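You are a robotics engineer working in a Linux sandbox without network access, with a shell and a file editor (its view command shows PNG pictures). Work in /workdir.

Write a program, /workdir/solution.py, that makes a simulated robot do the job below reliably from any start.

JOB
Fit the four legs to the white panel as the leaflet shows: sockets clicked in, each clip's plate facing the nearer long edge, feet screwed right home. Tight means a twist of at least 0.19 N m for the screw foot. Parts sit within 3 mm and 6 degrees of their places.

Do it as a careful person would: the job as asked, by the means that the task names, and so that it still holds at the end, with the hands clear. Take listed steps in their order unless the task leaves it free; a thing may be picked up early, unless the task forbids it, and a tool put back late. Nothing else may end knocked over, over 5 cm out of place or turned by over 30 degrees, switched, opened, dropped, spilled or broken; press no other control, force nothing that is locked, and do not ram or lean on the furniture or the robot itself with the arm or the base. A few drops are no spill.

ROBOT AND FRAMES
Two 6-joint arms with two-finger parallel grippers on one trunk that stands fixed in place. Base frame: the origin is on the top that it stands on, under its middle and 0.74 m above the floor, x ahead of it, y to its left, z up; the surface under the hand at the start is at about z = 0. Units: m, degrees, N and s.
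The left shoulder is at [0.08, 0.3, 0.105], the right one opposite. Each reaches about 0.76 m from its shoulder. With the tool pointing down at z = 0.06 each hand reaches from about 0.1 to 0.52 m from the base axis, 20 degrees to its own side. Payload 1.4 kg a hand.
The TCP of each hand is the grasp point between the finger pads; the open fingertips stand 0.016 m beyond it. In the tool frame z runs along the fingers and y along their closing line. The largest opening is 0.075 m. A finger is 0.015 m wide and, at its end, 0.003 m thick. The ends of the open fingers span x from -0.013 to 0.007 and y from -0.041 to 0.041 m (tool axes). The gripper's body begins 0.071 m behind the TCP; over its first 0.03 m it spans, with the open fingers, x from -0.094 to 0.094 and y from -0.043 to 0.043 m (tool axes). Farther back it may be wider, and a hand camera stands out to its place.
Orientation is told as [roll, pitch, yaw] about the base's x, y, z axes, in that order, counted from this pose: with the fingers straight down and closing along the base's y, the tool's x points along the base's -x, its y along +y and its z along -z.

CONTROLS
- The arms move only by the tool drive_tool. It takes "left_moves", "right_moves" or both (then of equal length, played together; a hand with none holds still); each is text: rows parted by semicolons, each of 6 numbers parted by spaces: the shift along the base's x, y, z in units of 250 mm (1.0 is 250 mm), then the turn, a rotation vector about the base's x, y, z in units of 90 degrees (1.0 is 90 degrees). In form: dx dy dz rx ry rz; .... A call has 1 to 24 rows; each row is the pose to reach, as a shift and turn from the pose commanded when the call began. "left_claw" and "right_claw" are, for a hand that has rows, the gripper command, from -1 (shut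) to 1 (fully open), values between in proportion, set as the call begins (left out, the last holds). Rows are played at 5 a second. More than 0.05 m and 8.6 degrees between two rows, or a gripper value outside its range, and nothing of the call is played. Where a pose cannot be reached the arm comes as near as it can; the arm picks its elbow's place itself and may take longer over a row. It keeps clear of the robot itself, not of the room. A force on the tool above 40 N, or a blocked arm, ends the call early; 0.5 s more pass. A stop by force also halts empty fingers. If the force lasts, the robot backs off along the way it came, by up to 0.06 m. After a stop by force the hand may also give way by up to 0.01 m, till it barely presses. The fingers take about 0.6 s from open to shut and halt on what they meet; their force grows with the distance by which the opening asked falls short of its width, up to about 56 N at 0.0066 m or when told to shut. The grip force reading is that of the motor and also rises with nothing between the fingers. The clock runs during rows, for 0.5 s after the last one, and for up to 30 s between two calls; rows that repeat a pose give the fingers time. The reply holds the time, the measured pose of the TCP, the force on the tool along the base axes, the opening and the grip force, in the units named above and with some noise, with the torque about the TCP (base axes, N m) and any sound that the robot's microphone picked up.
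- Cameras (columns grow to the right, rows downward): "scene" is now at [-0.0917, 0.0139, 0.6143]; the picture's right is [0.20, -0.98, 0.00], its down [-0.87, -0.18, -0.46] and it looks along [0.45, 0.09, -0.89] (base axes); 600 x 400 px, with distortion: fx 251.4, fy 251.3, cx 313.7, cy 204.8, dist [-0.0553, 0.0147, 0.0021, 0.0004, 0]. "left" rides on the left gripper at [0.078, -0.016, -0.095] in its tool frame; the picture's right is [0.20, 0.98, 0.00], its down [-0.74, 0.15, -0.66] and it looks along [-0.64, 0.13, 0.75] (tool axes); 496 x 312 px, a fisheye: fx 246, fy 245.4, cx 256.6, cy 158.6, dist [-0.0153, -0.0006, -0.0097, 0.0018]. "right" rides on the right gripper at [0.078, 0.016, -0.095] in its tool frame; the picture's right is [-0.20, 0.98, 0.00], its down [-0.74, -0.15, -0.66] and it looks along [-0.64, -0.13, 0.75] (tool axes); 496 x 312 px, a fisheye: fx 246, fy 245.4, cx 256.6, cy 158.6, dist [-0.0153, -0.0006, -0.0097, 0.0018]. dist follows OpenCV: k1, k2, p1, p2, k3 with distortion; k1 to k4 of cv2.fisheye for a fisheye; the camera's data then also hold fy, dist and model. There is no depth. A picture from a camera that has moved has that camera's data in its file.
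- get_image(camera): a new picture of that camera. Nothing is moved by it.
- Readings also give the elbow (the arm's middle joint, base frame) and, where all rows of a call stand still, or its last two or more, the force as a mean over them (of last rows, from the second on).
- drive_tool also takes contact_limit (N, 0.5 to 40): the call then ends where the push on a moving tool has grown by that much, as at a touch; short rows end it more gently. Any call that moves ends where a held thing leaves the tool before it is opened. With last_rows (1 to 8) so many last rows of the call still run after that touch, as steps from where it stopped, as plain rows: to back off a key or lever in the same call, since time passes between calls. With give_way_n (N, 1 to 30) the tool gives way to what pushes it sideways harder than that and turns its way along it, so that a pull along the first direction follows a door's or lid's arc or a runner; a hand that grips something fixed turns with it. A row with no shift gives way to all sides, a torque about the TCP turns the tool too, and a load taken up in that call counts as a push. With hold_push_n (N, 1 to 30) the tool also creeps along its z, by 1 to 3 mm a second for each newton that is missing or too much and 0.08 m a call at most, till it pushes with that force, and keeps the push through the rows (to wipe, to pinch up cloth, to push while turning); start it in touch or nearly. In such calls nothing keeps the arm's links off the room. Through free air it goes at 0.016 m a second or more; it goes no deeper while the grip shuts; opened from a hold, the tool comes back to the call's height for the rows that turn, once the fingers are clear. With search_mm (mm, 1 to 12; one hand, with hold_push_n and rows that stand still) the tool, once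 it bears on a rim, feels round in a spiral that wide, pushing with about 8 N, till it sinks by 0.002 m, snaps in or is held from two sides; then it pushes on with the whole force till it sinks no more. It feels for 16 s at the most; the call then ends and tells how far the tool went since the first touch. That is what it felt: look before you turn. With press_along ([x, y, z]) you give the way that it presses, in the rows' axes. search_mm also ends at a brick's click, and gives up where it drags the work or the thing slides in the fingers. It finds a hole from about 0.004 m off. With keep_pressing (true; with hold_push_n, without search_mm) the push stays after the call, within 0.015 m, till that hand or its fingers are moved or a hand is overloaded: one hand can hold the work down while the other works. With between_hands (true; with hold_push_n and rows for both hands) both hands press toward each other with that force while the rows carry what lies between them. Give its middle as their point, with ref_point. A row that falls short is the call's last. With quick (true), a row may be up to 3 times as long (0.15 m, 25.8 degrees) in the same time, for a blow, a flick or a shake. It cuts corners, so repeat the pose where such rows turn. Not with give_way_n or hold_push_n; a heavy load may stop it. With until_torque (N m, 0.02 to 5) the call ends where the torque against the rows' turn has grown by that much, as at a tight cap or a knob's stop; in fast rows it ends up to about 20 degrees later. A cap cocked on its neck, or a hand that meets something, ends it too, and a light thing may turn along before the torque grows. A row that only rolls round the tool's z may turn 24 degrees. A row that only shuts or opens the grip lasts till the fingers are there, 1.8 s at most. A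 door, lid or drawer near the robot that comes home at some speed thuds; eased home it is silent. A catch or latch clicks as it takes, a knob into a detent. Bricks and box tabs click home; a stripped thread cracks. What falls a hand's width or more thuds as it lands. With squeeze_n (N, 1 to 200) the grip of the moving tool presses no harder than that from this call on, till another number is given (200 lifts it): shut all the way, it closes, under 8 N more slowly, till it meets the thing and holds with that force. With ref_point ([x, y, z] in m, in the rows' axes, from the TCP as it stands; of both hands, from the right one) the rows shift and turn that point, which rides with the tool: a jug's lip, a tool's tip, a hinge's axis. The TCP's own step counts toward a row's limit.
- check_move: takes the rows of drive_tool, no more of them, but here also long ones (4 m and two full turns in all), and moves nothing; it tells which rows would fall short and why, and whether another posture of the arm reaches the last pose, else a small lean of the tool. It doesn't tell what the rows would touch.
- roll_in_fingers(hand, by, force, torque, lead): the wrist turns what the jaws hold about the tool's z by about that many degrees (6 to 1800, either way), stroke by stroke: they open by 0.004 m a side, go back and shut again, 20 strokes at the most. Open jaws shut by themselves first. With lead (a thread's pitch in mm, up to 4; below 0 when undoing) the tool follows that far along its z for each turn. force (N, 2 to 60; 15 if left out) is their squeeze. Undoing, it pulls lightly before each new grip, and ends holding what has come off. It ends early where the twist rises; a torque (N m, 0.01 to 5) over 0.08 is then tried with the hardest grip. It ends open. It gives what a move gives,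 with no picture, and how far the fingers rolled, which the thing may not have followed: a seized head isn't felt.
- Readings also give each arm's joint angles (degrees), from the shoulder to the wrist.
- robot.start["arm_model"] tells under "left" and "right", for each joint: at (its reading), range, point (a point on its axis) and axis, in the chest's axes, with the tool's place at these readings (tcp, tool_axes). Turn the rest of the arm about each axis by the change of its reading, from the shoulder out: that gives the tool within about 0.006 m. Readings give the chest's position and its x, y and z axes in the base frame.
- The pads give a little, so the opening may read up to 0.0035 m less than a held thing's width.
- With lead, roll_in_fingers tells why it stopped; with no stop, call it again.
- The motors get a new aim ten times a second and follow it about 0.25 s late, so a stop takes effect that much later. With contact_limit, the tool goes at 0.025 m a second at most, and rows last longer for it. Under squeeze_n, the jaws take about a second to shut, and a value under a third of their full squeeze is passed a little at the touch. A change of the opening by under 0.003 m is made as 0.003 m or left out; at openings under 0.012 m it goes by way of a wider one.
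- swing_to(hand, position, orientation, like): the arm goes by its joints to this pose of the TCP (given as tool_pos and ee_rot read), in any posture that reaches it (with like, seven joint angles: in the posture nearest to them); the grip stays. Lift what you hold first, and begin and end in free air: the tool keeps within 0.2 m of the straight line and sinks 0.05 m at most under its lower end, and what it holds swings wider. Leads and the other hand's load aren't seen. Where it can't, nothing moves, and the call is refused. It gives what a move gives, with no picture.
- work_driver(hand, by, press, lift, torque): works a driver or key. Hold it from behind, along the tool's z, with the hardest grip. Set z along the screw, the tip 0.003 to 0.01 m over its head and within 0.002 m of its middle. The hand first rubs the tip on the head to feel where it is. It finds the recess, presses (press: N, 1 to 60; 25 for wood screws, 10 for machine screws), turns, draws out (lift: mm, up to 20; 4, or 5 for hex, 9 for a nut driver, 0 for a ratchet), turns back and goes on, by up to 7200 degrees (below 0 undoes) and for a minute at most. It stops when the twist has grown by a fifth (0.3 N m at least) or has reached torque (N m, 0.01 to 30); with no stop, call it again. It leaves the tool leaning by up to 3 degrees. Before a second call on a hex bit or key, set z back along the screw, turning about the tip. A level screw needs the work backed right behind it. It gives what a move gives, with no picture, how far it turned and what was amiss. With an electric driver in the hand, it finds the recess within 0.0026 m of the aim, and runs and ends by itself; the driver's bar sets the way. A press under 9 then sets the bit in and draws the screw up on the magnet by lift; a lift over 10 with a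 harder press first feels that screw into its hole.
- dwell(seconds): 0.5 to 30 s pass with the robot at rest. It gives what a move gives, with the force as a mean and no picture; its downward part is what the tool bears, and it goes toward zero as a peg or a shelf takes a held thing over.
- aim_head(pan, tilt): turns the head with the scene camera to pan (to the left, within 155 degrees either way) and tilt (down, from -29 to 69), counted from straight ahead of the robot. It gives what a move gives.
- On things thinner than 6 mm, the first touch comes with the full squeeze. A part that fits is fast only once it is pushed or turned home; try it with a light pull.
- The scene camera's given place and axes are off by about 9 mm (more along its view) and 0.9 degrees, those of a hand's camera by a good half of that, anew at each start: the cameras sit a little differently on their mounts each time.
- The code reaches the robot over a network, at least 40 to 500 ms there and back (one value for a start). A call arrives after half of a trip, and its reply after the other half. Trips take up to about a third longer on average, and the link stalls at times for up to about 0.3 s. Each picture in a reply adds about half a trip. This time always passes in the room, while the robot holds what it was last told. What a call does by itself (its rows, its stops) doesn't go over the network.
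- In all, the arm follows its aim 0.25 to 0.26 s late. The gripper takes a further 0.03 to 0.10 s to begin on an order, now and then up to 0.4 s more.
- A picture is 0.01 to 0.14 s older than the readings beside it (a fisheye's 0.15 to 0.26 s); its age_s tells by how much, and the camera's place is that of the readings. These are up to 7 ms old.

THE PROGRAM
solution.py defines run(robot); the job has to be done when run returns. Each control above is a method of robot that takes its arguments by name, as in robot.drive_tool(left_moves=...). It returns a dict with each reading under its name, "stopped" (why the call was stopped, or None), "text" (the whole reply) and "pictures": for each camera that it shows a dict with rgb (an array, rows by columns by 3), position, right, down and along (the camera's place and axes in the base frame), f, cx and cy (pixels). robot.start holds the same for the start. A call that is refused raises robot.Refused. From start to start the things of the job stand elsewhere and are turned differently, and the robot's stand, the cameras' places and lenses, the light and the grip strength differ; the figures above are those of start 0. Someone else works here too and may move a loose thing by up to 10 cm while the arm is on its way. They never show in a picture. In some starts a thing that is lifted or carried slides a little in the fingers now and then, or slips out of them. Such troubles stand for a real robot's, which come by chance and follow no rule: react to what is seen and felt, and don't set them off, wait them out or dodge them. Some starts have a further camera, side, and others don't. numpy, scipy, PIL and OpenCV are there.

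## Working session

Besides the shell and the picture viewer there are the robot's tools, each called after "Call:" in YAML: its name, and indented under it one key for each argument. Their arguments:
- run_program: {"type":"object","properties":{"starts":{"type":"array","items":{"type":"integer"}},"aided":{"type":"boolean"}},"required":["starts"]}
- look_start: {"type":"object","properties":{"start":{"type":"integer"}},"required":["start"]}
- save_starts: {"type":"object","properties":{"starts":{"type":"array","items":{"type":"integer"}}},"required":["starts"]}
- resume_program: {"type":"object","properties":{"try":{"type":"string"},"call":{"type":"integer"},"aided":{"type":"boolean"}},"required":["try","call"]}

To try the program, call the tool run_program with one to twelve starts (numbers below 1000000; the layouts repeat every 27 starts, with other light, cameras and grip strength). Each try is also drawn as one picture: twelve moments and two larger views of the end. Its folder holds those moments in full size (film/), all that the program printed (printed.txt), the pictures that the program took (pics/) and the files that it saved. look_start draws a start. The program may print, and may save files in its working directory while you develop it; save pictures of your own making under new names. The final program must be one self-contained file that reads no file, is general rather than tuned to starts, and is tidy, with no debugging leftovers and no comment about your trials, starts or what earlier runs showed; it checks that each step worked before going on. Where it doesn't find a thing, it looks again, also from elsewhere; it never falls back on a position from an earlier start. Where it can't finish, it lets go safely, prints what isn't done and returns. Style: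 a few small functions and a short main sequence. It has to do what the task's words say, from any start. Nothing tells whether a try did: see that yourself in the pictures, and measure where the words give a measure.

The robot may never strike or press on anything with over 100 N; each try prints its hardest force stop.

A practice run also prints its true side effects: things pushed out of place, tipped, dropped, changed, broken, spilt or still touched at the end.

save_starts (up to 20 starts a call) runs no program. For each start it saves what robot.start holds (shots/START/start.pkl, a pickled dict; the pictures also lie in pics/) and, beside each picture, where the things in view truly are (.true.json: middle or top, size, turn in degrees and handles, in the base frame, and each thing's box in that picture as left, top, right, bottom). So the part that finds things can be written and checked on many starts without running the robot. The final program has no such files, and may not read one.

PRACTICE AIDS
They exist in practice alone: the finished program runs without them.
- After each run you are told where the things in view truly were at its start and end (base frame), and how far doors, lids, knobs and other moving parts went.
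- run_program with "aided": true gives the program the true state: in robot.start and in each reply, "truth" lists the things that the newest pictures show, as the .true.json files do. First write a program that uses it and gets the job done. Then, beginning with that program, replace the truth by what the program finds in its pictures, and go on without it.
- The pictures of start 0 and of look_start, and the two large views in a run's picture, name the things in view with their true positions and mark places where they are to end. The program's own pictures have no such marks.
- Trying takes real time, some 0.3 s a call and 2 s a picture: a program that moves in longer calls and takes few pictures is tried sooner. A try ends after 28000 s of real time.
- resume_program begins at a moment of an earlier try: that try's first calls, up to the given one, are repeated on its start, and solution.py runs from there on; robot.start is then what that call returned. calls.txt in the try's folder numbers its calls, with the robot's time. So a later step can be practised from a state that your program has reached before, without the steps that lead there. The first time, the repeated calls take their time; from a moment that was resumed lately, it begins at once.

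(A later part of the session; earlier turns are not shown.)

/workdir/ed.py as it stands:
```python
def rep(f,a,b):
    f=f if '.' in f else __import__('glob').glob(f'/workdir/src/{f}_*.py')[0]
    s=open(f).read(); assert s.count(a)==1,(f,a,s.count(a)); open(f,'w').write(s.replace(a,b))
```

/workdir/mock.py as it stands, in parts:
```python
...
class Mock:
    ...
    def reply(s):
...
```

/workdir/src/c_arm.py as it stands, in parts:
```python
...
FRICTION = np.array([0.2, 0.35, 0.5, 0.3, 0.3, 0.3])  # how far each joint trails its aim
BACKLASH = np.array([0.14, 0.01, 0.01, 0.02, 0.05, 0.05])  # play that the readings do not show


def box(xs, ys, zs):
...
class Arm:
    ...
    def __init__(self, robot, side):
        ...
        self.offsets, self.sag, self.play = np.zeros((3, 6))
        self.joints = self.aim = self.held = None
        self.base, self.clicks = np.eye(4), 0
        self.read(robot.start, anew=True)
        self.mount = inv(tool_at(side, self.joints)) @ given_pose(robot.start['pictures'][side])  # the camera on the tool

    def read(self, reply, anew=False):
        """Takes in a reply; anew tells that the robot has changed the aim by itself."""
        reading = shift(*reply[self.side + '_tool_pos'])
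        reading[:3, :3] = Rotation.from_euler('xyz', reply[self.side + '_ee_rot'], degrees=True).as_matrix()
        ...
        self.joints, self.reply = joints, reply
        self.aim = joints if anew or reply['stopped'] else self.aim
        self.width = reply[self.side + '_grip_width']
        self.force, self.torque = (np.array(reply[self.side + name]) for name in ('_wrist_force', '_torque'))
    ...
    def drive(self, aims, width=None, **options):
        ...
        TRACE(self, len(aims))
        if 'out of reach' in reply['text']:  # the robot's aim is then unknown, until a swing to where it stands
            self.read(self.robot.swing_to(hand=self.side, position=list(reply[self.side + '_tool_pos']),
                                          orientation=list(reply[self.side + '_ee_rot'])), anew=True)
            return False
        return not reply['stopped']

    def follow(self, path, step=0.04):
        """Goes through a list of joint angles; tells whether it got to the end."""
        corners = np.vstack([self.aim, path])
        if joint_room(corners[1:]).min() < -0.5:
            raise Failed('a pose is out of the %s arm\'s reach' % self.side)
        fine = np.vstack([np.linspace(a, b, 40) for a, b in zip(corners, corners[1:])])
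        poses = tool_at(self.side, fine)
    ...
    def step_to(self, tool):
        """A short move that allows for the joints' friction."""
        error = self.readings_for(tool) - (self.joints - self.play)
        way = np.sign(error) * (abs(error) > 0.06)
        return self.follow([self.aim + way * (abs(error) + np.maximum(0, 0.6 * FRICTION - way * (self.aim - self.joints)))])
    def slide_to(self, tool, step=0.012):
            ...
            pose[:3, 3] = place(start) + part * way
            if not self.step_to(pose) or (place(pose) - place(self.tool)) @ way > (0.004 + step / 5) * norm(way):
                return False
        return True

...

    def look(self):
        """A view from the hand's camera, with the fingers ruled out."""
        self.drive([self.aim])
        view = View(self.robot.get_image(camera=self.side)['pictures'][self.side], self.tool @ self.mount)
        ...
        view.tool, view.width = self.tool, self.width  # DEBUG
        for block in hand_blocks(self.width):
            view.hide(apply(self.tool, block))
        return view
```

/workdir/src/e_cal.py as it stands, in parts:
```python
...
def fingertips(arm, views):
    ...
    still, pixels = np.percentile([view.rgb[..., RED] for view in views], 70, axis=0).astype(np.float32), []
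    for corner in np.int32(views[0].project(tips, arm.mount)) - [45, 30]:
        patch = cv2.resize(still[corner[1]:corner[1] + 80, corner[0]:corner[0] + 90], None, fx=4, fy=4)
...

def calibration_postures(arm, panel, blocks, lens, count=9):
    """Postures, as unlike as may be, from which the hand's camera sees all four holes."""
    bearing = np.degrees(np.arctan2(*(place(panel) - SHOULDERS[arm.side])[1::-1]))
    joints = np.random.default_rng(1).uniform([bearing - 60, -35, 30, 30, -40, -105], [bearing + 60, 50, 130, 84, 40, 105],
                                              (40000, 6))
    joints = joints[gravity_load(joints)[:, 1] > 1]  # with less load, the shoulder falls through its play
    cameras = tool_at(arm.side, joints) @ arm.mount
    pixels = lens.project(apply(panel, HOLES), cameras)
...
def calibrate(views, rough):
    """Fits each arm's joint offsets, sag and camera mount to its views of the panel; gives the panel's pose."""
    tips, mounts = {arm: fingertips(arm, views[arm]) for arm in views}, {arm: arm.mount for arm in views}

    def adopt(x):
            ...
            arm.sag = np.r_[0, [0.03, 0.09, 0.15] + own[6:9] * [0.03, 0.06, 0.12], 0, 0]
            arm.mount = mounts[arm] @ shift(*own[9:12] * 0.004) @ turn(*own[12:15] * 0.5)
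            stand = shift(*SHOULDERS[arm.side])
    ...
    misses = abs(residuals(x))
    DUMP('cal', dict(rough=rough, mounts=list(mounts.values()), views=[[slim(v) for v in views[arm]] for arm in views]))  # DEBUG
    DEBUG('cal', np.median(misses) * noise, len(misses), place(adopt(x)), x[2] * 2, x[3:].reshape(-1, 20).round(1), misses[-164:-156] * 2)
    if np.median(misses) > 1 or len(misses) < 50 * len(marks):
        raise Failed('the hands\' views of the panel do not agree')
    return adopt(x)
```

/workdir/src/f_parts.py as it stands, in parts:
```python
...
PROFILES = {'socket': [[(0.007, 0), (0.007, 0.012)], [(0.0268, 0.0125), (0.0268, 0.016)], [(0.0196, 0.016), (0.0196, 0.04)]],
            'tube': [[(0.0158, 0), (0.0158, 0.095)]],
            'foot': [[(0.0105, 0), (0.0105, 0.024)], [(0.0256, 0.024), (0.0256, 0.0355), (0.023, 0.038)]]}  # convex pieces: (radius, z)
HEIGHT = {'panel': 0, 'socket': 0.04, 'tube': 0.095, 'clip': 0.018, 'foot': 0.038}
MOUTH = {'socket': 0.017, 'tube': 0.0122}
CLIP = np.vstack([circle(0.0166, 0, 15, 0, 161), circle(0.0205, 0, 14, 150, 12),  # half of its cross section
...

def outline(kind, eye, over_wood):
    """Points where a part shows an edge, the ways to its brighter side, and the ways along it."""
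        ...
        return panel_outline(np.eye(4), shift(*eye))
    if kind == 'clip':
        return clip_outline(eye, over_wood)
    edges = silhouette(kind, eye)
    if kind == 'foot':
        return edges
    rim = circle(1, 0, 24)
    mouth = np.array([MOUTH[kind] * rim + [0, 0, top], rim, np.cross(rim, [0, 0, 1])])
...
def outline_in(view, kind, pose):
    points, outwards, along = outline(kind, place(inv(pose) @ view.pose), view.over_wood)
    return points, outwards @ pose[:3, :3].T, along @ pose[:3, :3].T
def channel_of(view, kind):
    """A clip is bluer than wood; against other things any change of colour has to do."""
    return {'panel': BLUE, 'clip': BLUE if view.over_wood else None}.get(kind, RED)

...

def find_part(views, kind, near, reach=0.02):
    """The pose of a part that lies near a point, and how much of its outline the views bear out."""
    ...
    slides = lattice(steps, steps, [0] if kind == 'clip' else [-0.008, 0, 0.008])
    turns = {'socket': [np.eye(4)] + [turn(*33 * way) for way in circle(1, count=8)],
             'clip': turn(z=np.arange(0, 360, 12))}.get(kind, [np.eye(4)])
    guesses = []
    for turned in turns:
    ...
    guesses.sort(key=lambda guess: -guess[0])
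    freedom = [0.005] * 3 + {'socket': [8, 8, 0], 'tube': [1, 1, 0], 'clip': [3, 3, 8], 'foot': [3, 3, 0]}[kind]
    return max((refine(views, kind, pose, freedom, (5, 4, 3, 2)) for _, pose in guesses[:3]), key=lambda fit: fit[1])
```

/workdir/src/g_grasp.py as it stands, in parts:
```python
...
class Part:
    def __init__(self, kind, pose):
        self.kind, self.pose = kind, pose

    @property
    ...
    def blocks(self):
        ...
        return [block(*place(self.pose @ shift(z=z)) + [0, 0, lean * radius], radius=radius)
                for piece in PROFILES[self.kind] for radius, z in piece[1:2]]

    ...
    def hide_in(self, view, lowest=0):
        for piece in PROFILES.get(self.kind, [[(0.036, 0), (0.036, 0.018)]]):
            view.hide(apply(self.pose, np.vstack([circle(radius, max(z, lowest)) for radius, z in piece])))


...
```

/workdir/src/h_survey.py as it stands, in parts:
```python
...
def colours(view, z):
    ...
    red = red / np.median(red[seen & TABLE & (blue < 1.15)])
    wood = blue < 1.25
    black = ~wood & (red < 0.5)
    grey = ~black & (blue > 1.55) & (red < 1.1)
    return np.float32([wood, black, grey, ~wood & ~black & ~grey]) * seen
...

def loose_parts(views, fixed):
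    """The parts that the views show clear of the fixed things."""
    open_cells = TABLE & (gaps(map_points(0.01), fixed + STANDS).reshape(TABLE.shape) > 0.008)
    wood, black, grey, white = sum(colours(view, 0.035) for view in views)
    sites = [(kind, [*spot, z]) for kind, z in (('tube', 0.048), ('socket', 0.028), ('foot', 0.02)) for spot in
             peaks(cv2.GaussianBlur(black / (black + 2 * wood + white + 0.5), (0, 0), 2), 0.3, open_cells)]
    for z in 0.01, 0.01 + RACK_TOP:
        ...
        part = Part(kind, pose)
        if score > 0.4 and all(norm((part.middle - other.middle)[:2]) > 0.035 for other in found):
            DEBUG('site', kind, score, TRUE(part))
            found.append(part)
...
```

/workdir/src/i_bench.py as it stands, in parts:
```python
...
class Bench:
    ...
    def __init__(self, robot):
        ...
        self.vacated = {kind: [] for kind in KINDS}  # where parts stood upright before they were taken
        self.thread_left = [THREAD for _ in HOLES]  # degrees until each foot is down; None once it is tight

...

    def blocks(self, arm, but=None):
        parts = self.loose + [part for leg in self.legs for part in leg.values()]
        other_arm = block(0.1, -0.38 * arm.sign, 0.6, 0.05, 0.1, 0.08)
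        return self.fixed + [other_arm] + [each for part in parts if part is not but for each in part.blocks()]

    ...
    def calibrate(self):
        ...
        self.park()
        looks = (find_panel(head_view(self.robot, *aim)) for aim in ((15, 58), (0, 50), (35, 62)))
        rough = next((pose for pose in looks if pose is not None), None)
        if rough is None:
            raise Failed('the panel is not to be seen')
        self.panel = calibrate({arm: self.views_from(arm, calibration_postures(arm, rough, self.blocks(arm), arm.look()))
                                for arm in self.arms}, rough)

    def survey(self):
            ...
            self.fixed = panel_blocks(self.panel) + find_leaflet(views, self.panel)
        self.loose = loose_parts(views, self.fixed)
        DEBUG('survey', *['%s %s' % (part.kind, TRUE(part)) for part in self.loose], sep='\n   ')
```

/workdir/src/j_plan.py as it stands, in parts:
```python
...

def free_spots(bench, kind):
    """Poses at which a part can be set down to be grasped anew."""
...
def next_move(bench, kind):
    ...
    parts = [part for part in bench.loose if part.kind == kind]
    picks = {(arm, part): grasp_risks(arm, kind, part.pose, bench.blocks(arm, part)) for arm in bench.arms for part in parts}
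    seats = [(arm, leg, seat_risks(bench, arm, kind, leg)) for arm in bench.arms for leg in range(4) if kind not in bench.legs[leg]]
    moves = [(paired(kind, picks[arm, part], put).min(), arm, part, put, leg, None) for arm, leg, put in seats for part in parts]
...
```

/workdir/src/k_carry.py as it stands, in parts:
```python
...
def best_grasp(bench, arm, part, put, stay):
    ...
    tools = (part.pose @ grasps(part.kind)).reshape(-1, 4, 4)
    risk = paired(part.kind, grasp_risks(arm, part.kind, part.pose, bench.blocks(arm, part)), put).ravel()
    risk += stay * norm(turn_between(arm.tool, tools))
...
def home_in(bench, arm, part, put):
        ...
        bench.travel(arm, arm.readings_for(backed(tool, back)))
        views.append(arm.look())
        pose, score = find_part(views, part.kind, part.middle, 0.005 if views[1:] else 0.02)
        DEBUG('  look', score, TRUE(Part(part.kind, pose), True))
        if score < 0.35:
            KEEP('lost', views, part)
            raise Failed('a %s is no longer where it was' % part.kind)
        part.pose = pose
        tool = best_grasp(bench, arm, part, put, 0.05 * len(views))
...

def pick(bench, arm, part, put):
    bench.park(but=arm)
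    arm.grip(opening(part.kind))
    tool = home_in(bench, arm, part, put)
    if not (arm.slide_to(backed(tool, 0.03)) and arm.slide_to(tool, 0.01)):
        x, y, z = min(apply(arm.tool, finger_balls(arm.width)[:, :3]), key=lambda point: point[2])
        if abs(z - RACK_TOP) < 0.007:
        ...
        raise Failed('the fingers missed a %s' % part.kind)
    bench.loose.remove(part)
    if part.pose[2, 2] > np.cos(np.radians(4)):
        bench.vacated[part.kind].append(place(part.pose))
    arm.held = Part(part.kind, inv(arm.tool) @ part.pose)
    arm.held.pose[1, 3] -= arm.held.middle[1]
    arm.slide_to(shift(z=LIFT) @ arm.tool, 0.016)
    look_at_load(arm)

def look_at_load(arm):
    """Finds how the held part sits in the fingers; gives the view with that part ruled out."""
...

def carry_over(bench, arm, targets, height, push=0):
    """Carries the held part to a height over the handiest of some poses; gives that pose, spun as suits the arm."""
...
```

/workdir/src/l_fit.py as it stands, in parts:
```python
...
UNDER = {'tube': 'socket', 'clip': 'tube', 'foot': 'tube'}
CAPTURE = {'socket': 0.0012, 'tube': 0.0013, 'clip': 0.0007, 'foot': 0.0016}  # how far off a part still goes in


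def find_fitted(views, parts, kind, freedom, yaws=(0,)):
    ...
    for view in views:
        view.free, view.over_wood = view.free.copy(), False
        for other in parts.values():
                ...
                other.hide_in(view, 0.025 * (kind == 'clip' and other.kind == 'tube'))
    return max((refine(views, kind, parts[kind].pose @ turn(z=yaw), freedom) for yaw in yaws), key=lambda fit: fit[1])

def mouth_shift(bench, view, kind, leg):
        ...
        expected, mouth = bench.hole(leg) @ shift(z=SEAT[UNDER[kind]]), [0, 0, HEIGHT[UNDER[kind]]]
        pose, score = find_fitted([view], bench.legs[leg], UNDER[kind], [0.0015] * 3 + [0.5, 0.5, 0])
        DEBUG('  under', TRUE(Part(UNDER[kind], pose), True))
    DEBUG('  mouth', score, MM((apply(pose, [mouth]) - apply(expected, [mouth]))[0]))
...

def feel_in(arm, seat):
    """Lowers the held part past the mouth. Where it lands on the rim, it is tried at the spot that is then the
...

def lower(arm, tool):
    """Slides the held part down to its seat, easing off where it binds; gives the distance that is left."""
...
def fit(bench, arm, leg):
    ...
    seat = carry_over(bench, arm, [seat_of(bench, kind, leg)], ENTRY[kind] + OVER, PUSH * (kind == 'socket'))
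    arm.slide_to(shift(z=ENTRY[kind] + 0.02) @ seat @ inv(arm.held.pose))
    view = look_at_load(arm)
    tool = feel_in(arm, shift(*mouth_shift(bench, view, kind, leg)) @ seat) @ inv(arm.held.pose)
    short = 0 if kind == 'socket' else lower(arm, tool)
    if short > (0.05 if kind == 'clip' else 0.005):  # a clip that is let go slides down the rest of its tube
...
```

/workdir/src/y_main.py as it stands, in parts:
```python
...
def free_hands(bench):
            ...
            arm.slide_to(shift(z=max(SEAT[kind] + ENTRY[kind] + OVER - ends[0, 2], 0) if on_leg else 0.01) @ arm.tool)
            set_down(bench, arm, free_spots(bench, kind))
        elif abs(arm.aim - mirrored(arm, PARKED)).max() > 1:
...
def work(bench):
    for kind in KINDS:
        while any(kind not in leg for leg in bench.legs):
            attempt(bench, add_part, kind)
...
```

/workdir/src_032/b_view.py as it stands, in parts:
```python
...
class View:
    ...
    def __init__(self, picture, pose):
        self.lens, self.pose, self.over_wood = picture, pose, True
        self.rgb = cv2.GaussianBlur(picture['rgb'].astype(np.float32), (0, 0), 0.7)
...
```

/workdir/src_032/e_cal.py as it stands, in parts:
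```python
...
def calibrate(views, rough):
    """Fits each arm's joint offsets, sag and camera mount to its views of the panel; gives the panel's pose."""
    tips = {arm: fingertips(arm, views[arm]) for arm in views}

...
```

```bash
cd /workdir; ls runs/043_start206/pics | tail -5; python - <<'E'
import cv2,glob,numpy as np
fs=sorted(glob.glob('runs/043_start206/pics/*scene.png'))
a=cv2.imread(fs[-2]); b=cv2.imread(fs[-1])
import pickle
D=pickle.load(open('runs/038_start206/shot_1984_lost.pkl','rb')); c=D['views'][0]['lens']['rgb'][...,::-1]
print(D['truth'])
im=np.vstack([np.hstack([a,b]),np.hstack([cv2.resize(c,(636,400)),np.zeros((400,564,3),np.uint8)])])
cv2.imwrite('v/a.png',im)
E
```

```text
2066_scene.png
2068_scene.json
2068_scene.png
2070_scene.json
2070_scene.png
[{'name': 'leg tube', 'centre': [0.265, 0.0, 0.071], 'size': [0.032, 0.032, 0.095], 'yaw': 48.0, 'tilt': 0, 'foot_top_z': [0.023, 0.118]}, {'name': 'plinth clip', 'centre': [0.26, 0.2, 0.055], 'size': [0.044, 0.048, 0.018], 'yaw': -84.0, 'tilt': 0, 'foot_top_z': [0.046, 0.064]}, {'name': 'leg tube', 'centre': [0.265, 0.2, 0.071], 'size': [0.032, 0.032, 0.095], 'yaw': 94.0, 'tilt': 0, 'foot_top_z': [0.023, 0.118]}, {'name': 'plinth clip', 'centre': [0.258, 0.0, 0.055], 'size': [0.044, 0.048, 0.018], 'yaw': -91.0, 'tilt': 0, 'foot_top_z': [0.046, 0.064]}, {'name': 'leg tube', 'centre': [0.405, 0.0, 0.07], 'size': [0.032, 0.032, 0.095], 'yaw': -108.0, 'tilt': 0, 'foot_top_z': [0.023, 0.118]}, {'name': 'plinth clip', 'centre': [0.411, 0.2, 0.055], 'size': [0.044, 0.048, 0.018], 'yaw': 90.0, 'tilt': 0, 'foot_top_z': [0.046, 0.064]}, {'name': 'leg tube', 'centre': [0.405, 0.2, 0.071], 'size': [0.032, 0.032, 0.095], 'yaw': 164.0, 'tilt': 0, 'foot_top_z': [0.023, 0.118]}, {'name': 'plinth clip', 'centre':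 [0.411, 0.0, 0.055], 'size': [0.044, 0.048, 0.018], 'yaw': 91.0, 'tilt': 0, 'foot_top_z': [0.046, 0.064]}, {'name': 'leg socket', 'centre': [0.405, 0.0, 0.026], 'size': [0.054, 0.054, 0.04], 'yaw': -75.0, 'tilt': 0, 'foot_top_z': [0.006, 0.046]}, {'name': 'screw foot', 'centre': [0.405, 0.0, 0.114], 'size': [0.051, 0.051, 0.038], 'yaw': 119.0, 'tilt': 0, 'foot_top_z': [0.095, 0.133]}, {'name': 'leg socket', 'centre': [0.265, 0.0, 0.026], 'size': [0.054, 0.054, 0.04], 'yaw': 86.0, 'tilt': 0, 'foot_top_z': [0.006, 0.046]}, {'name': 'screw foot', 'centre': [0.265, 0.0, 0.114], 'size': [0.051, 0.051, 0.038], 'yaw': -152.0, 'tilt': 0, 'foot_top_z': [0.095, 0.134]}, {'name': 'leg socket', 'centre': [0.265, 0.2, 0.026], 'size': [0.054, 0.054, 0.04], 'yaw': -164.0, 'tilt': 0, 'foot_top_z': [0.006, 0.046]}, {'name': 'screw foot', 'centre': [0.405, 0.2, 0.114], 'size': [0.051, 0.051, 0.038], 'yaw': -141.0, 'tilt': 0, 'foot_top_z': [0.095, 0.133]}, {'name': 'leg socket', 'centre': [0.405, 0.2, 0.026], 'size': [0.054, 0.054, 0.04], 'yaw': -12.0, 'tilt': 0, 'foot_top_z': [0.006, 0.046]}, {'name': 'screw foot', 'centre': [0.185, -0.303, 0.019], 'size': [0.051, 0.051, 0.038], 'yaw': -150.0, 'tilt': 58, 'foot_top_z': [-0.014, 0.052]}]
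```

View /workdir/v/a.png

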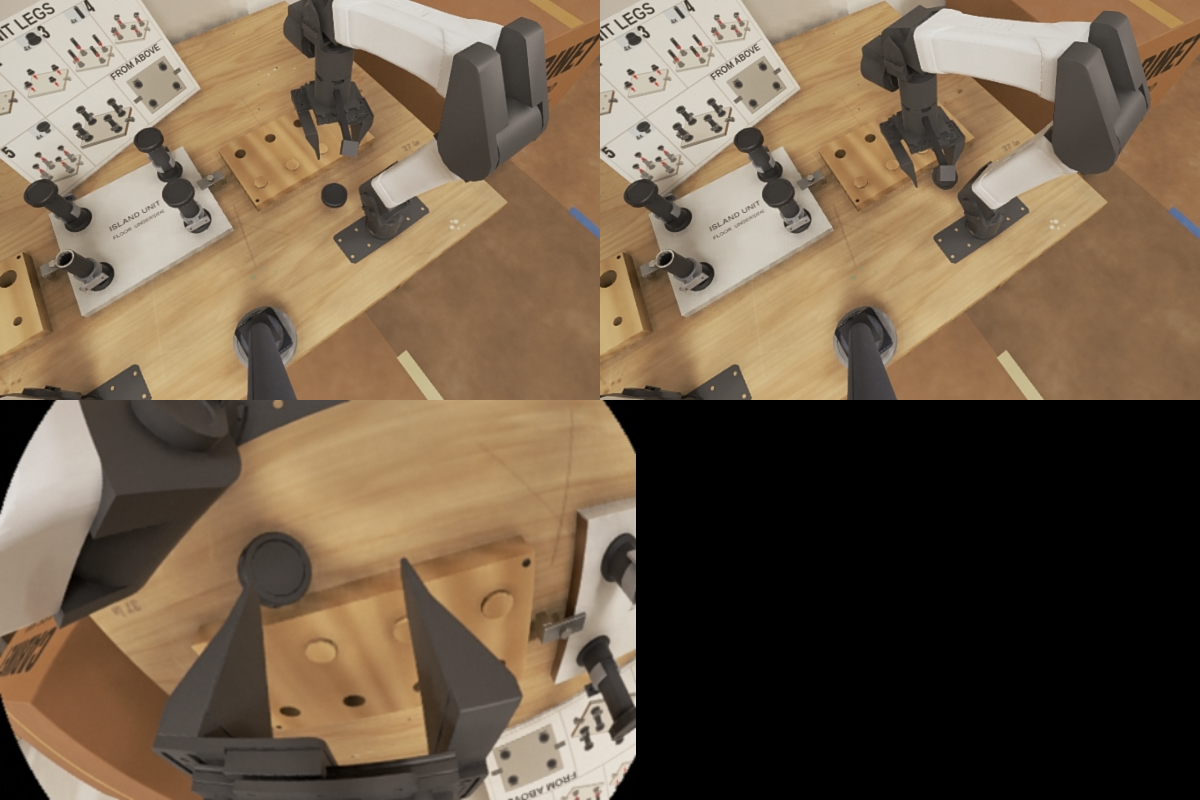

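```bash
cd /workdir; cat tools.py | head -30; cat > t64.py <<'E'
import pickle,glob,sys,numpy as np,tools
for d in sorted(glob.glob('runs/0[23][0-9]_start*')):
    s=sorted(glob.glob(d+'/survey_*.pkl'),key=lambda p:int(p.split('_')[-1][:-4]))
    if not s: continue
    D=pickle.load(open(s[0],'rb')); n=int(d.split('start')[1])
    if D.get('calls',0)>200 or 'truth' not in D: continue
    T=tools.truth(n%27)
    T=T.values() if isinstance(T,dict) else T
    out=[]
    for u in T:
        c=np.array(u['centre']); m=min([np.linalg.norm(c-t['centre']) for t in D['truth'] if t['name']==u['name']]+[9])
        if m>0.004: out.append((u['name'],c.round(3).tolist(),round(m,3)))
    print(d,len(T),len(D['truth']),out)
E
python t64.py 2>&1 | cut -c1-250
```

```text
import pickle, cv2, numpy as np, json
def load(n): return pickle.load(open(f'/workdir/shots/{n}/start.pkl','rb'))
def save(name,rgb,s=1):
    if s!=1: rgb=cv2.resize(rgb,None,fx=s,fy=s,interpolation=cv2.INTER_CUBIC)
    cv2.imwrite(f'/workdir/v/{name}.png',cv2.cvtColor(rgb,cv2.COLOR_RGB2BGR))
def rd(p): return cv2.cvtColor(cv2.imread(p),cv2.COLOR_BGR2RGB)
def grid(ims,n):
    h=max(i.shape[0] for i in ims); w=max(i.shape[1] for i in ims)
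    rows=(len(ims)+n-1)//n
    out=np.zeros((rows*h,n*w,3),np.uint8)
    for k,i in enumerate(ims):
        if i.ndim==2: i=np.dstack([i]*3)
        out[k//n*h:k//n*h+i.shape[0],k%n*w:k%n*w+i.shape[1]]=i
    return out
def truth(n):
    out={}
    for c in ('scene','left','right'):
        for t in json.load(open(f'/workdir/shots/{n}/pics/000_{c}.true.json'))['things']:
            out[(t['name'],tuple(t['centre']))]=t
    return list(out.values())
def lpic(path):
    p=json.load(open(path+'.json')); p={k:(np.array(v) if isinstance(v,list) else v) for k,v in p.items()}; p['rgb']=rd(path+'.png'); return p
runs/024_start0 16 17 []
runs/024_start12 16 17 []
runs/024_start17 16 17 []
runs/024_start5 16 17 []
runs/032_start0 16 17 []
runs/032_start1 16 17 []
runs/032_start12 16 17 []
runs/032_start17 16 17 []
runs/032_start4 16 17 []
runs/032_start5 16 17 []
runs/038_start112 16 17 []
runs/038_start142 16 17 []
runs/038_start174 16 17 []
runs/038_start206 16 17 []
runs/038_start235 16 17 []
runs/038_start267 16 17 []
runs/038_start27 16 17 []
runs/038_start296 16 17 []
runs/038_start55 16 17 []
runs/038_start83 16 17 []
```

```bash
cd /workdir; ./sm.sh 038 | cut -c1-420; cat t60.py | head -20; cat mock.py | head -40
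```

```text
== 112:  s2:1 s1:1 s0:1 s3:1 t1:1 t0:1 t2:1 t3:2 c1:1 c0 [933  a clip does not go into its place]:30 c0:4 c2:2 c> c3 [1523  a clip does not go into its place] [1525  a pose is out of the left arm's reach] [1527  a pose is out of the left arm's reach] [1528  a pose is out of the left arm's reach] [1529  a pose is out of the left arm's reach]
== 142:  s2:1 s3:1 s1:1 s0:1 t1:1 t0:1 t2:1 t3:1 c1:5 c0 [969  a clip does not go into its place] [973  a clip cannot be put down as it is held] [975  a clip cannot be put down as it is held] [977  a clip cannot be put down as it is held] [979  a clip cannot be put down as it is held]
== 174:  s3:1 s2:1 s1:1 s0 !347:2 t2 [666  a tube does not go into its place]:30 t2 [783  the fingers met something at a tube] t2 [877  the fingers met something at a tube] t2 [1260  a tube does not go into its place]:30 t2 [1376  the fingers met something at a tube]
== 206:  s3:1 s1:1 s2:1 s0:1 t1:8 t2:3 t3:2 t0:1 c2:1 c3:1 c> c1 [1115  a clip does not go into its place]:30 c1:10 c> c0:1 f1:1 S1 f2:1 S2 f0:1 S0 f> [1984  a foot is no longer where it was] [2067  no foot can be got to its place] [2162  no foot can be got to its place] [2254  no foot can be got to its place] [2349  no foot can be got to its place]
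== 235:  s3:1 s2:1 s1 [258  a socket is no longer where it was] s1 [353  a socket is no longer where it was] s1 [443  a socket is no longer where it was] s1 [541  a socket is no longer where it was] s1 [636  a socket is no longer where it was]
== 267:  s3:1 s1:1 s2:1 s0:1 t1:1 t2:1 t3 !487 [566  a tube sticks on the way to its place]:9 t3:1 t0:4 c2:3 c3:1 c0 [1249  a clip sticks on the way to its place]:27 c0:10 c> c1:1 f2:1 S2 f1:1 S1 f0:1 S0 f3:1 S3
== 27:  s3:1 s2:1 s1:1 s0:2 t2:6 t1:1 t0:1 t3:1 c3:1 c2:1 c> c1:4 c> c0 [1178  a clip does not go into its place]:30 c0 [1566  a clip does not go into its place]:30 c0:4 f2:1 S2 f1 [1995  the fingers met something at a foot] f1:1 S1 f0:1 S0 f3:1 S3
== 296:  s3:1 s2:1 s1 [309  no socket can be got to its place]:1 s0:1 t2:1 t1:2 t0 [619  no tube can be got to its place] [700  no tube can be got to its place] [795  no tube can be got to its place] [887  no tube can be got to its place] [982  no tube can be got to its place]
== 55:  s2:1 s1:1 s0:1 s3:1 t1:1 t0:1 t2:1 t3:1 c1:6 c2:1 c> c0:1 c> c3 [1160  a clip does not go into its place]:30 c3 [1553  a clip does not go into its place]:30 c3:1 f1:1 S1 f2:1 S2 f0:1 S0 [2395  no foot can be got to its place] f3 [2500  a foot is no longer where it was] f> [2594  a foot is no longer where it was] [2689  no foot can be got to its place] f3 [2787  a foot is no longer where it was]
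== 83:  s3:1 s1:1 s2:1 s0:1 t1:1 t2:1 t3:1 t0:7 c2:5 c0:28 c> c1:28 c> c3:1 f2:1 S2 f0:1 S0 f1:1 S1 f3 [2004  a pose is out of the right arm's reach] [2006  a pose is out of the right arm's reach] [2008  a pose is out of the right arm's reach] [2010  a pose is out of the right arm's reach] [2012  a pose is out of the right arm's reach]
from off import *
S.DEBUG=lambda *a,**k:None
def sview(d):
    v=fat(d)
    for b in hand_blocks(v.width): v.hide(apply(v.tool,b))
    return v
if __name__=='__main__':
    ims=[]
    D=pickle.load(open('runs/038_start235/shot_258_lost.pkl','rb')); v=sview(D['views'][0])
    P,s=find_part([v],'socket',centre_of('socket',D['pose'])); print(s)
    im,f=crop(v,centre_of('socket',P),85,2); im=gam(im,0.7); px=v.project(apply(P,outline_in(v,'socket',P)[0]))
    for q,ok in zip(f(px),v.shows(px)): cv2.circle(im,tuple(np.int32(q.round())),1*int(ok),(255,0,0),-1)
    ims.append(im)
    D=pickle.load(open('runs/038_start296/survey_700.pkl','rb')); V=[sview(d) for d in D['views']]
    print([(t['name'],t['centre'],t['tilt']) for t in D['truth'] if 'tube' in t['name']])
    c=np.array([0.092,0.501,0.048])
    for v in best_views(V,c): ims.append(gam(crop(v,c,85,2)[0],0.7)); print(find_part([v],'tube',c,0.012)[1])
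    print(find_part(best_views(V,c),'tube',c,0.012)[1])
    wood, black, grey, white = sum(colours(view, 0.035) for view in V)
    share=cv2.GaussianBlur(black / (black + 2 * wood + white + 0.5), (0, 0), 2)
"""kinematic stand-in for the robot: catches crashes and tests planning"""
import numpy as np, tools, copy
from scipy.spatial.transform import Rotation as Rot
class Mock:
    class Refused(Exception): pass
    def __init__(s,S,n):
        s.S=S; s.start=tools.load(n); s.T={}; s.w={}; s.on={}; s.calls=0; s.rows=0
        for h in ('left','right'):
            T=S.shift(*s.start[h+'_tool_pos']); T[:3,:3]=Rot.from_euler('xyz',s.start[h+'_ee_rot'],degrees=True).as_matrix(); s.T[h]=T@S.FINGERS_DOWN; s.w[h]=0.075
            s.on[h]=S.inv(s.T[h])@S.given_pose(s.start['pictures'][h])
        s.start['truth']=tools.truth(n)
    def reply(s):
        r=dict(s.start,pictures={},stopped=None); s.calls+=1
        for h,T in s.T.items():
            r[h+'_tool_pos']=T[:3,3].copy(); r[h+'_ee_rot']=Rot.from_matrix((T@s.S.FINGERS_DOWN)[:3,:3]).as_euler('xyz',degrees=True); r[h+'_grip_width']=s.w[h]
        return r
    def drive_tool(s,**a):
        for h in s.T:
            if h+'_moves' in a:
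                rows=np.array([[float(x) for x in r.split()] for r in a[h+'_moves'].split(';')]); assert len(rows)<=24 and np.isfinite(rows).all(); s.rows+=len(rows)
                d=np.diff(np.vstack([np.zeros(6),rows]),axis=0); assert s.S.norm(d[:,:3]).max()*0.25<0.05
                Rs=Rot.from_rotvec(np.vstack([np.zeros(3),rows[:,3:]*90]),degrees=True); assert np.degrees((Rs[1:]*Rs[:-1].inv()).magnitude()).max()<8.6
                p=s.T[h][:3,3]+rows[-1,:3]*0.25; s.T[h]=s.S.turn(*rows[-1,3:]*90)@s.T[h]; s.T[h][:3,3]=p
                if h+'_claw' in a: s.w[h]=(a[h+'_claw']+1)*0.0375
        return s.reply()
    def __getattr__(s,k): return lambda **a:s.reply()
    def get_image(s,camera):
        p=dict(s.start['pictures'][camera])
        if camera!='scene': C=s.T[camera]@s.on[camera]; p.update(position=C[:3,3],right=C[:3,0],down=C[:3,1],along=C[:3,2])
        return dict(pictures={camera:p},truth=s.start['truth'],text='',stopped=None)
```

```bash
cd /workdir; cp -r src src_038b; cat > e2.py <<'E'
from ed import rep
# ---- view
rep('b', "self.lens, self.pose, self.over_wood = picture, pose, True", "self.lens, self.pose = picture, pose\n        self.mingled = ()  # the kinds of part that are not seen against wood")
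# ---- arm
rep('c', """        self.joints = self.aim = self.held = None
        self.base, self.clicks = np.eye(4), 0
        self.read(robot.start, anew=True)
        self.mount = inv(tool_at(side, self.joints)) @ given_pose(robot.start['pictures'][side])  # the camera on the tool

    def read(self, reply, anew=False):
        \"\"\"Takes in a reply; anew tells that the robot has changed the aim by itself.\"\"\"
""", """        self.joints = self.held = None
        self.base, self.clicks, self.adrift = np.eye(4), 0, False
        self.read(robot.start)
        self.aim = self.joints
        self.mount = self.given_mount = inv(tool_at(side, self.joints)) @ given_pose(robot.start['pictures'][side])

    def read(self, reply):
""")
rep('c', "        self.aim = joints if anew or reply['stopped'] else self.aim\n", "")
rep('c', """        if 'out of reach' in reply['text']:  # the robot's aim is then unknown, until a swing to where it stands
            self.read(self.robot.swing_to(hand=self.side, position=list(reply[self.side + '_tool_pos']),
                                          orientation=list(reply[self.side + '_ee_rot'])), anew=True)
            return False
        return not reply['stopped']
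""", """        short = bool(reply['stopped']) or 'out of reach' in reply['text']
        if short or self.adrift:
            self.anchor()
        return not short

    def anchor(self):
        \"\"\"After a stop the robot's aim is unknown, until a swing to where the arm stands sets it anew.\"\"\"
        position, orientation, like = (list(self.reply[self.side + name]) for name in ('_tool_pos', '_ee_rot', '_joint angles'))
        try:
            self.adrift = bool(self.read(self.robot.swing_to(hand=self.side, position=position, orientation=orientation, like=like))['stopped'])
        except self.robot.Refused as trouble:
            DEBUG('!! anchor refused', trouble)
            self.adrift = True
        self.aim = self.joints
""")
rep('c', """        corners = np.vstack([self.aim, path])
        if joint_room(corners[1:]).min() < -0.5:
            raise Failed('a pose is out of the %s arm\\'s reach' % self.side)
""", """        if joint_room(np.array(path)).min() < -6:
            raise Failed('a pose is out of the %s arm\\'s reach' % self.side)
        corners = np.vstack([self.aim, np.clip(path, *JOINT_RANGE)])
""")
rep('c', """        \"\"\"A short move that allows for the joints' friction.\"\"\"
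        error = self.readings_for(tool) - (self.joints - self.play)
""", """        \"\"\"A short move that allows for the joints' friction. At the end of a joint's range the tool leans a little.\"\"\"
        goals = self.readings_for(tool @ SMALL_TURNS)
        error = goals[(joint_room(goals) > 1).argmax()] - (self.joints - self.play)
""")
rep('c', """            if not self.step_to(pose) or (place(pose) - place(self.tool)) @ way > (0.004 + step / 5) * norm(way):
                return False
""", """            stepped = self.step_to(pose)
            lag, push = np.array([place(pose) - place(self.tool), -self.force]) @ way / (norm(way) + 1e-9)
            if not stepped or lag > (0.0015 if push > 18 else 0.004 + step / 5):
                return False
""")
rep('c', """    def look(self):
        \"\"\"A view from the hand's camera, with the fingers ruled out.\"\"\"
""", """    def hide_in(self, view):
        for block in hand_blocks(self.width):
            view.hide(apply(self.tool, block))

    def look(self, whole=False):
        \"\"\"A view from the hand's camera; the fingers are ruled out unless the whole is asked for.\"\"\"
""")
rep('c', """        for block in hand_blocks(self.width):
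            view.hide(apply(self.tool, block))
        return view
""", """        if not whole:
            self.hide_in(view)
        return view
""")
rep('c', "# play that the readings do not show\n", "# play that the readings do not show\nSMALL_TURNS = turn(*np.transpose(sorted(lattice(*[np.arange(-7.5, 8, 1.5)] * 3), key=norm)))\n")
# ---- calibration
rep('e', "tips, mounts = {arm: fingertips(arm, views[arm]) for arm in views}, {arm: arm.mount for arm in views}", "tips = {arm: fingertips(arm, views[arm]) for arm in views}")
rep('e', "arm.mount = mounts[arm] @ shift", "arm.mount = arm.given_mount @ shift")
rep('e', "mounts=list(mounts.values())", "mounts=[arm.given_mount for arm in views]")
rep('e', "views[0].project(tips, arm.mount)) - [45, 30]", "views[0].project(tips, arm.given_mount)) - [45, 30]")
rep('e', "def calibration_postures(arm, panel, blocks, lens, count=9):", "def calibration_postures(arm, panel, blocks, lens, random, count=9):")
rep('e', """np.random.default_rng(1).uniform([bearing - 60, -35, 30, 30, -40, -105], [bearing + 60, 50, 130, 84, 40, 105],
                                              (40000, 6))""", "random.uniform([bearing - 60, -35, 30, 30, -40, -105], [bearing + 60, 50, 130, 84, 40, 105], (40000, 6))")
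rep('e', "cameras = tool_at(arm.side, joints) @ arm.mount", "cameras = tool_at(arm.side, joints) @ arm.given_mount")
rep('e', """gives the panel's pose.\"\"\"
    tips""", """gives the panel's pose,
    or None where the views do not agree.\"\"\"
    tips""")
rep('e', """    if np.median(misses) > 1 or len(misses) < 50 * len(marks):
        raise Failed('the hands\\' views of the panel do not agree')
    return adopt(x)
""", """    agreed = np.median(misses) < 1 and len(misses) > 50 * len(marks)
    panel = adopt(x * agreed)
    return panel if agreed else None
""")
rep('i', """        looks = (find_panel(head_view(self.robot, *aim)) for aim in ((15, 58), (0, 50), (35, 62)))
        rough = next((pose for pose in looks if pose is not None), None)
        if rough is None:
            raise Failed('the panel is not to be seen')
        self.panel = calibrate({arm: self.views_from(arm, calibration_postures(arm, rough, self.blocks(arm), arm.look()))
                                for arm in self.arms}, rough)
""", """        random = np.random.default_rng(1)
        for pan, tilt in (15, 58), (0, 50), (35, 62), (15, 45):
            rough = find_panel(head_view(self.robot, pan, tilt))
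            if rough is not None:
                views = {arm: self.views_from(arm, calibration_postures(arm, rough, self.blocks(arm), arm.look(), random))
                         for arm in self.arms}
                self.panel = calibrate(views, rough)
            if self.panel is not None:
                return
        raise Failed('the panel is not to be found')
""")
rep('i', """        self.thread_left =""", """        self.shunned = []  # the camera's places at grasps that went wrong
        self.thread_left =""")
rep('i', """    def blocks(self, arm, but=None):
        parts = self.loose + [part for leg in self.legs for part in leg.values()]
""", """    def parts(self, but=None):
        return [part for parts in [self.loose, *map(dict.values, self.legs)] for part in parts if part is not but]

    def lacking(self, kind):
        return [leg for leg, parts in enumerate(self.legs) if kind not in parts]

    def blocks(self, arm, but=None):
""")
rep('i', "[each for part in parts if part is not but for each in part.blocks()]", "[each for part in self.parts(but) for each in part.blocks()]")
rep('i', "self.loose = loose_parts(views, self.fixed)", "self.loose = loose_parts(views, self.fixed, {kind: len(self.lacking(kind)) for kind in KINDS})")
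# ---- parts
rep('f', """            'tube': [[(0.0158, 0), (0.0158, 0.095)]],
""", """            'tube': [[(0.0158, 0), (0.0158, 0.095)]],
            'clip': [[(0.0205, 0), (0.0205, 0.018)]],
""")
rep('f', "MOUTH = {", "TIPPED = {'socket': 33, 'tube': 90, 'foot': 58}  # how far a part leans once it has tipped over\nMOUTH = {")
rep('f', "def outline(kind, eye, over_wood):", "def outline(kind, eye, over_wood):")
rep('f', """    if kind == 'foot':
        return edges
""", """    if kind == 'foot' or eye[2] < top + 0.03:
        return edges
""")
rep('f', "place(inv(pose) @ view.pose), view.over_wood)", "place(inv(pose) @ view.pose), kind not in view.mingled)")
rep('f', """    \"\"\"A clip is bluer than wood; against other things any change of colour has to do.\"\"\"
    return {'panel': BLUE, 'clip': BLUE if view.over_wood else None}.get(kind, RED)""", """    \"\"\"Wood is less blue than the panel or a clip, and redder than the rest; against other things any change will do.\"\"\"
    return None if kind in view.mingled else BLUE if kind in ('panel', 'clip') else RED""")
rep('f', """    turns = {'socket': [np.eye(4)] + [turn(*33 * way) for way in circle(1, count=8)],
             'clip': turn(z=np.arange(0, 360, 12))}.get(kind, [np.eye(4)])
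""", """    if kind == 'clip':
        turns = turn(z=np.arange(0, 360, 12))
    else:
        turns = turn(*np.vstack([np.zeros(3), circle(TIPPED[kind], count=TIPPED[kind] // 4)]).T)
""")
rep('f', """    freedom = [0.005] * 3 + {'socket': [8, 8, 0], 'tube': [1, 1, 0], 'clip': [3, 3, 8], 'foot': [3, 3, 0]}[kind]
    return max((refine(views, kind, pose, freedom, (5, 4, 3, 2)) for _, pose in guesses[:3]), key=lambda fit: fit[1])
""", """    upright = {'socket': [8, 8, 0], 'tube': [1, 1, 0], 'clip': [3, 3, 8], 'foot': [3, 3, 0]}[kind]
    return best(refine(views, kind, pose, [0.005] * 3 + (upright if pose[2, 2] > 0.99 else [8, 8, 0]), (5, 4, 3, 2))
                for _, pose in guesses[:3])
""")
rep('f', "def find_part(views", "def best(fits):\n    return max(fits, key=lambda fit: fit[1])\n\n\ndef find_part(views")
# ---- grasp
rep('g', """                for piece in PROFILES[self.kind] for radius, z in piece[1:2]]""", """                for (_, low), (radius, high), *_ in PROFILES[self.kind] for z in np.arange(high, low, -0.02 / (lean + 0.01))]""")
rep('g', """        for piece in PROFILES.get(self.kind, [[(0.036, 0), (0.036, 0.018)]]):
            view.hide(apply(self.pose, np.vstack([circle(radius, max(z, lowest)) for radius, z in piece])))
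""", """        for piece in PROFILES[self.kind]:
            view.hide(apply(self.pose, np.vstack([circle(radius, max(z, lowest)) for radius, z in piece])))
        if self.kind == 'clip':
            view.hide(apply(self.pose, box([0.026, 0.03], [-0.022, 0.022], [0, 0.018])))
""")
rep('g', """    def __init__(self, kind, pose):
        self.kind, self.pose = kind, pose
""", """    def __init__(self, kind, pose, origin=None):
        self.kind, self.pose, self.origin = kind, pose, origin
""")
# ---- survey
rep('h', """    wood = blue < 1.25
    black = ~wood & (red < 0.5)
""", """    black = red < 0.42 + 0.6 * np.clip(blue - 1, 0, 0.3)
    wood = ~black & (blue < 1.25)
""")
rep('h', """def loose_parts(views, fixed):
    \"\"\"The parts that the views show clear of the fixed things.\"\"\"""", """def loose_parts(views, fixed, wanted):
    \"\"\"The parts that the views show clear of the fixed things, no more of each kind than are wanted.\"\"\"""")
rep('h', "(('tube', 0.048), ('socket', 0.028), ('foot', 0.02))", "(('tube', 0.048), ('tube', 0.02), ('socket', 0.028), ('foot', 0.02))")
rep('h', "(0, 0), 2), 0.3, open_cells)]", "(0, 0), 2), 0.4, open_cells)]")
rep('h', """        if score > 0.4 and all(norm((part.middle - other.middle)[:2]) > 0.035 for other in found):
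""", """        apart = gaps(part.middle * [1, 1, 0] + [0, 0, 0.015], [each for other in found for each in other.blocks()]) > 0.01
        if score > 0.4 and apart and sum(other.kind == kind for other in found) < wanted[kind]:
""")
# ---- plan
rep('j', "def free_spots(bench", """def eye_before(arm, tool):
    return place(backed(tool, BACK) @ arm.mount)


def pick_risks(bench, arm, part):
    \"\"\"The risk of each grasp of a loose part. The camera should see it, and not from where a grasp went wrong.\"\"\"
    blocks, eyes = bench.blocks(arm, part), eye_before(arm, part.pose @ grasps(part.kind))
    sight = gaps(np.linspace(np.broadcast_to(part.middle, eyes.shape), eyes, 8)[1:], blocks).min(0)
    risk = grasp_risks(arm, part.kind, part.pose, blocks) + 3 * np.clip(1 - sight / 0.015, 0, 1)
    return risk + sum(4 * np.exp(-(norm(eyes - eye) / 0.05) ** 2) for eye in bench.shunned)


def free_spots(bench""")
rep('j', "grasp_risks(arm, kind, part.pose, bench.blocks(arm, part)) for arm in bench.arms for part in parts}", "pick_risks(bench, arm, part) for arm in bench.arms for part in parts}")
rep('j', "for leg in range(4) if kind not in bench.legs[leg]]", "for leg in bench.lacking(kind)]")
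# ---- carry
rep('k', "paired(part.kind, grasp_risks(arm, part.kind, part.pose, bench.blocks(arm, part)), put).ravel()", "paired(part.kind, pick_risks(bench, arm, part), put).ravel()")
rep('k', """        views.append(arm.look())
        pose, score""", """        views.append(arm.look())
        for other in bench.parts(but=part):
            other.hide_in(views[-1])
        pose, score""")
rep('k', """            KEEP('lost', views, part)
""", """            KEEP('lost', views, part)
            bench.shunned.append(eye_before(arm, tool))
""")
rep('k', """    tool = home_in(bench, arm, part, put)
""", """    tool = home_in(bench, arm, part, put)
    bench.shunned.append(eye_before(arm, tool))
""")
rep('k', """    bench.loose.remove(part)
""", """    bench.shunned.pop()
    bench.loose.remove(part)
""")
rep('k', """    arm.held = Part(part.kind, inv(arm.tool) @ part.pose)
    arm.held.pose[1, 3] -= arm.held.middle[1]
""", """    arm.held = Part(part.kind, squared(inv(arm.tool) @ part.pose), part.pose)
""")
rep('k', "def pick(bench", """def squared(pose):
    \"\"\"A part's pose in the tool's frame, once the pads have brought its axis midway between them.\"\"\"
    pose = turn(*np.degrees(np.cross(pose[:3, 2], pose[:3, 2] * [1, 0, 1]))) @ pose
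    return shift(y=-pose[1, 3]) @ pose


def pick(bench""")
s = open('src/k_carry.py').read()
a, b = s.index('def look_at_load'), s.index('def carry_over')
s = s[:a] + '''def find_load(view, tool, held):
    """The pose of a held part, which may have slid or swung between the pads."""
    kind, steps = held.kind, np.linspace(-0.008, 0.008, 17)
    slides, guesses = lattice(steps, [0], steps) @ tool[:3, :3].T, []
    for swing in range(-9, 10, 3):
        pose = tool @ shift(z=0.008) @ turn(y=swing) @ shift(z=-0.008) @ held.pose
        scores = contrast([view], kind, pose, slides, 1) - 0.02 * (norm(slides) / 0.005) ** 2 - 0.01 * (swing / 5) ** 2
        guesses.append((scores.max(), shift(*slides[scores.argmax()]) @ pose))
    poses = [tool @ held.pose] + [pose for _, pose in sorted(guesses, key=lambda guess: -guess[0])[:3]]
    kept, *moved = (refine([view], kind, pose, [0.002] * 3 + [2, 2, 2 * (kind == 'clip')], (2, 2, 1.5)) for pose in poses)
    DEBUG('  fits', kept[1], best(moved)[1])
    return (best(moved) if best(moved)[1] > kept[1] + 0.06 else kept)[0]


def look_at_load(arm):
    """Finds how the held part sits in the fingers; gives the view with that part ruled out."""
    kind = arm.held.kind
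    view = arm.look(whole=kind == 'clip')
    if not holds(arm, kind):
        raise Failed('a %s slipped from the fingers' % kind)
    view.mingled = [kind]
    pose = find_load(view, arm.tool, arm.held)
    DEBUG('  load', MM(place(inv(view.tool) @ pose) - place(arm.held.pose)), turn_between(arm.held.pose, inv(view.tool) @ pose).round(1), MM(arm.width), TRUE(Part(kind, pose), True))
    KEEP('load', [view], Part(kind, view.tool @ arm.held.pose))
    arm.held.pose = inv(arm.tool) @ pose
    arm.hide_in(view)
    Part(kind, pose).hide_in(view)
    return view


''' + s[b:]
open('src/k_carry.py', 'w').write(s)
# ---- fit
rep('l', "view.free, view.over_wood = view.free.copy(), False", "view.free, view.mingled = view.free.copy(), ['clip']")
rep('l', "return max((refine(views, kind, parts[kind].pose @ turn(z=yaw), freedom) for yaw in yaws), key=lambda fit: fit[1])", "return best(refine(views, kind, parts[kind].pose @ turn(z=yaw), freedom) for yaw in yaws)")
rep('l', "[0.0015] * 3 + [0.5, 0.5, 0])\n", "[0.0015] * 3 + [0.5 if kind == 'tube' else 1.5] * 2 + [0])\n")
rep('l', "# how far off a part still goes in\n", "# how far off a part still goes in\nSPOTS = lattice(*[np.linspace(-0.009, 0.009, 61)] * 2, [0])\n")
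s = open('src/l_fit.py').read()
a, b = s.index('def feel_in'), s.index('def lower')
s = s[:a] + '''def hop(arm, mouth, hover):
    """Lowers the held part from just above a mouth; tells whether it went in."""
    tool = mouth @ inv(arm.held.pose)
    arm.slide_to(shift(z=hover) @ tool, 0.008)
    arm.settle(shift(z=hover) @ tool, 0.0006, 3)
    if arm.held.kind != 'socket':
        return arm.slide_to(shift(z=-0.01) @ tool, 0.003)
    arm.slide_to(shift(z=-0.005) @ tool, 0.003)
    return click_in(arm, place(mouth))


def feel_in(bench, arm, leg, seat):
    """Gets the held part past the mouth. Where it lands on the rim, it is tried at the spot that is then the
    likeliest, with a new look now and then. Gives the seat as it was felt."""
    kind, untried = arm.held.kind, np.ones(len(SPOTS))
    mouth = shift(z=ENTRY[kind]) @ seat
    for _ in range(8):
        seen, hover = mouth_shift(bench, look_at_load(arm), kind, leg), 0.005
        for _ in range(4):
            odds = untried / (1 + (norm((SPOTS - seen)[:, :2]) / 0.002) ** 2) ** 2
            spot = SPOTS[ndimage.gaussian_filter(odds.reshape(61, 61), 2.5).argmax()] + seen * [0, 0, 1]
            went, landed = hop(arm, shift(*spot) @ mouth, hover), held_end(arm) - place(mouth)
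            DEBUG('   hop', MM(spot)[:2], went, MM(landed), arm.force)
            if went:
                return shift(*landed[:2], seen[2]) @ seat
            for tried, weight in (landed, 0.9), (spot, 0.4):
                untried *= 1 - weight * np.exp(-(norm((SPOTS - tried)[:, :2]) / CAPTURE[kind]) ** 4)
            hover = np.clip(landed[2] - seen[2] + 0.0035, 0.002, 0.012)
            arm.push(0)
        arm.slide_to(shift(z=0.012) @ arm.tool, 0.008)
        arm.slide_to(shift(z=OVER) @ mouth @ inv(arm.held.pose))
        untried **= 0.75
    raise Failed('a %s does not go into its place' % kind)


''' + s[b:]
open('src/l_fit.py', 'w').write(s)
rep('l', """    arm.slide_to(shift(z=ENTRY[kind] + 0.02) @ seat @ inv(arm.held.pose))
    view = look_at_load(arm)
    tool = feel_in(arm, shift(*mouth_shift(bench, view, kind, leg)) @ seat) @ inv(arm.held.pose)
""", """    tool = feel_in(bench, arm, leg, seat) @ inv(arm.held.pose)
""")
rep('y', "set_down(bench, arm, free_spots(bench, kind))", "set_down(bench, arm, free_spots(bench, kind) + [arm.held.origin])")
rep('y', "while any(kind not in leg for leg in bench.legs):", "while bench.lacking(kind):")
E
python e2.py; sed -i 's/arm.read(arm.robot.swing_to(.*/arm.anchor()/' xs.py; ./mk.sh; grep -n "over_wood" src/*.py
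```

```text
src/f_parts.py:57:def outline(kind, eye, over_wood):
src/f_parts.py:63:        return clip_outline(eye, over_wood)
```

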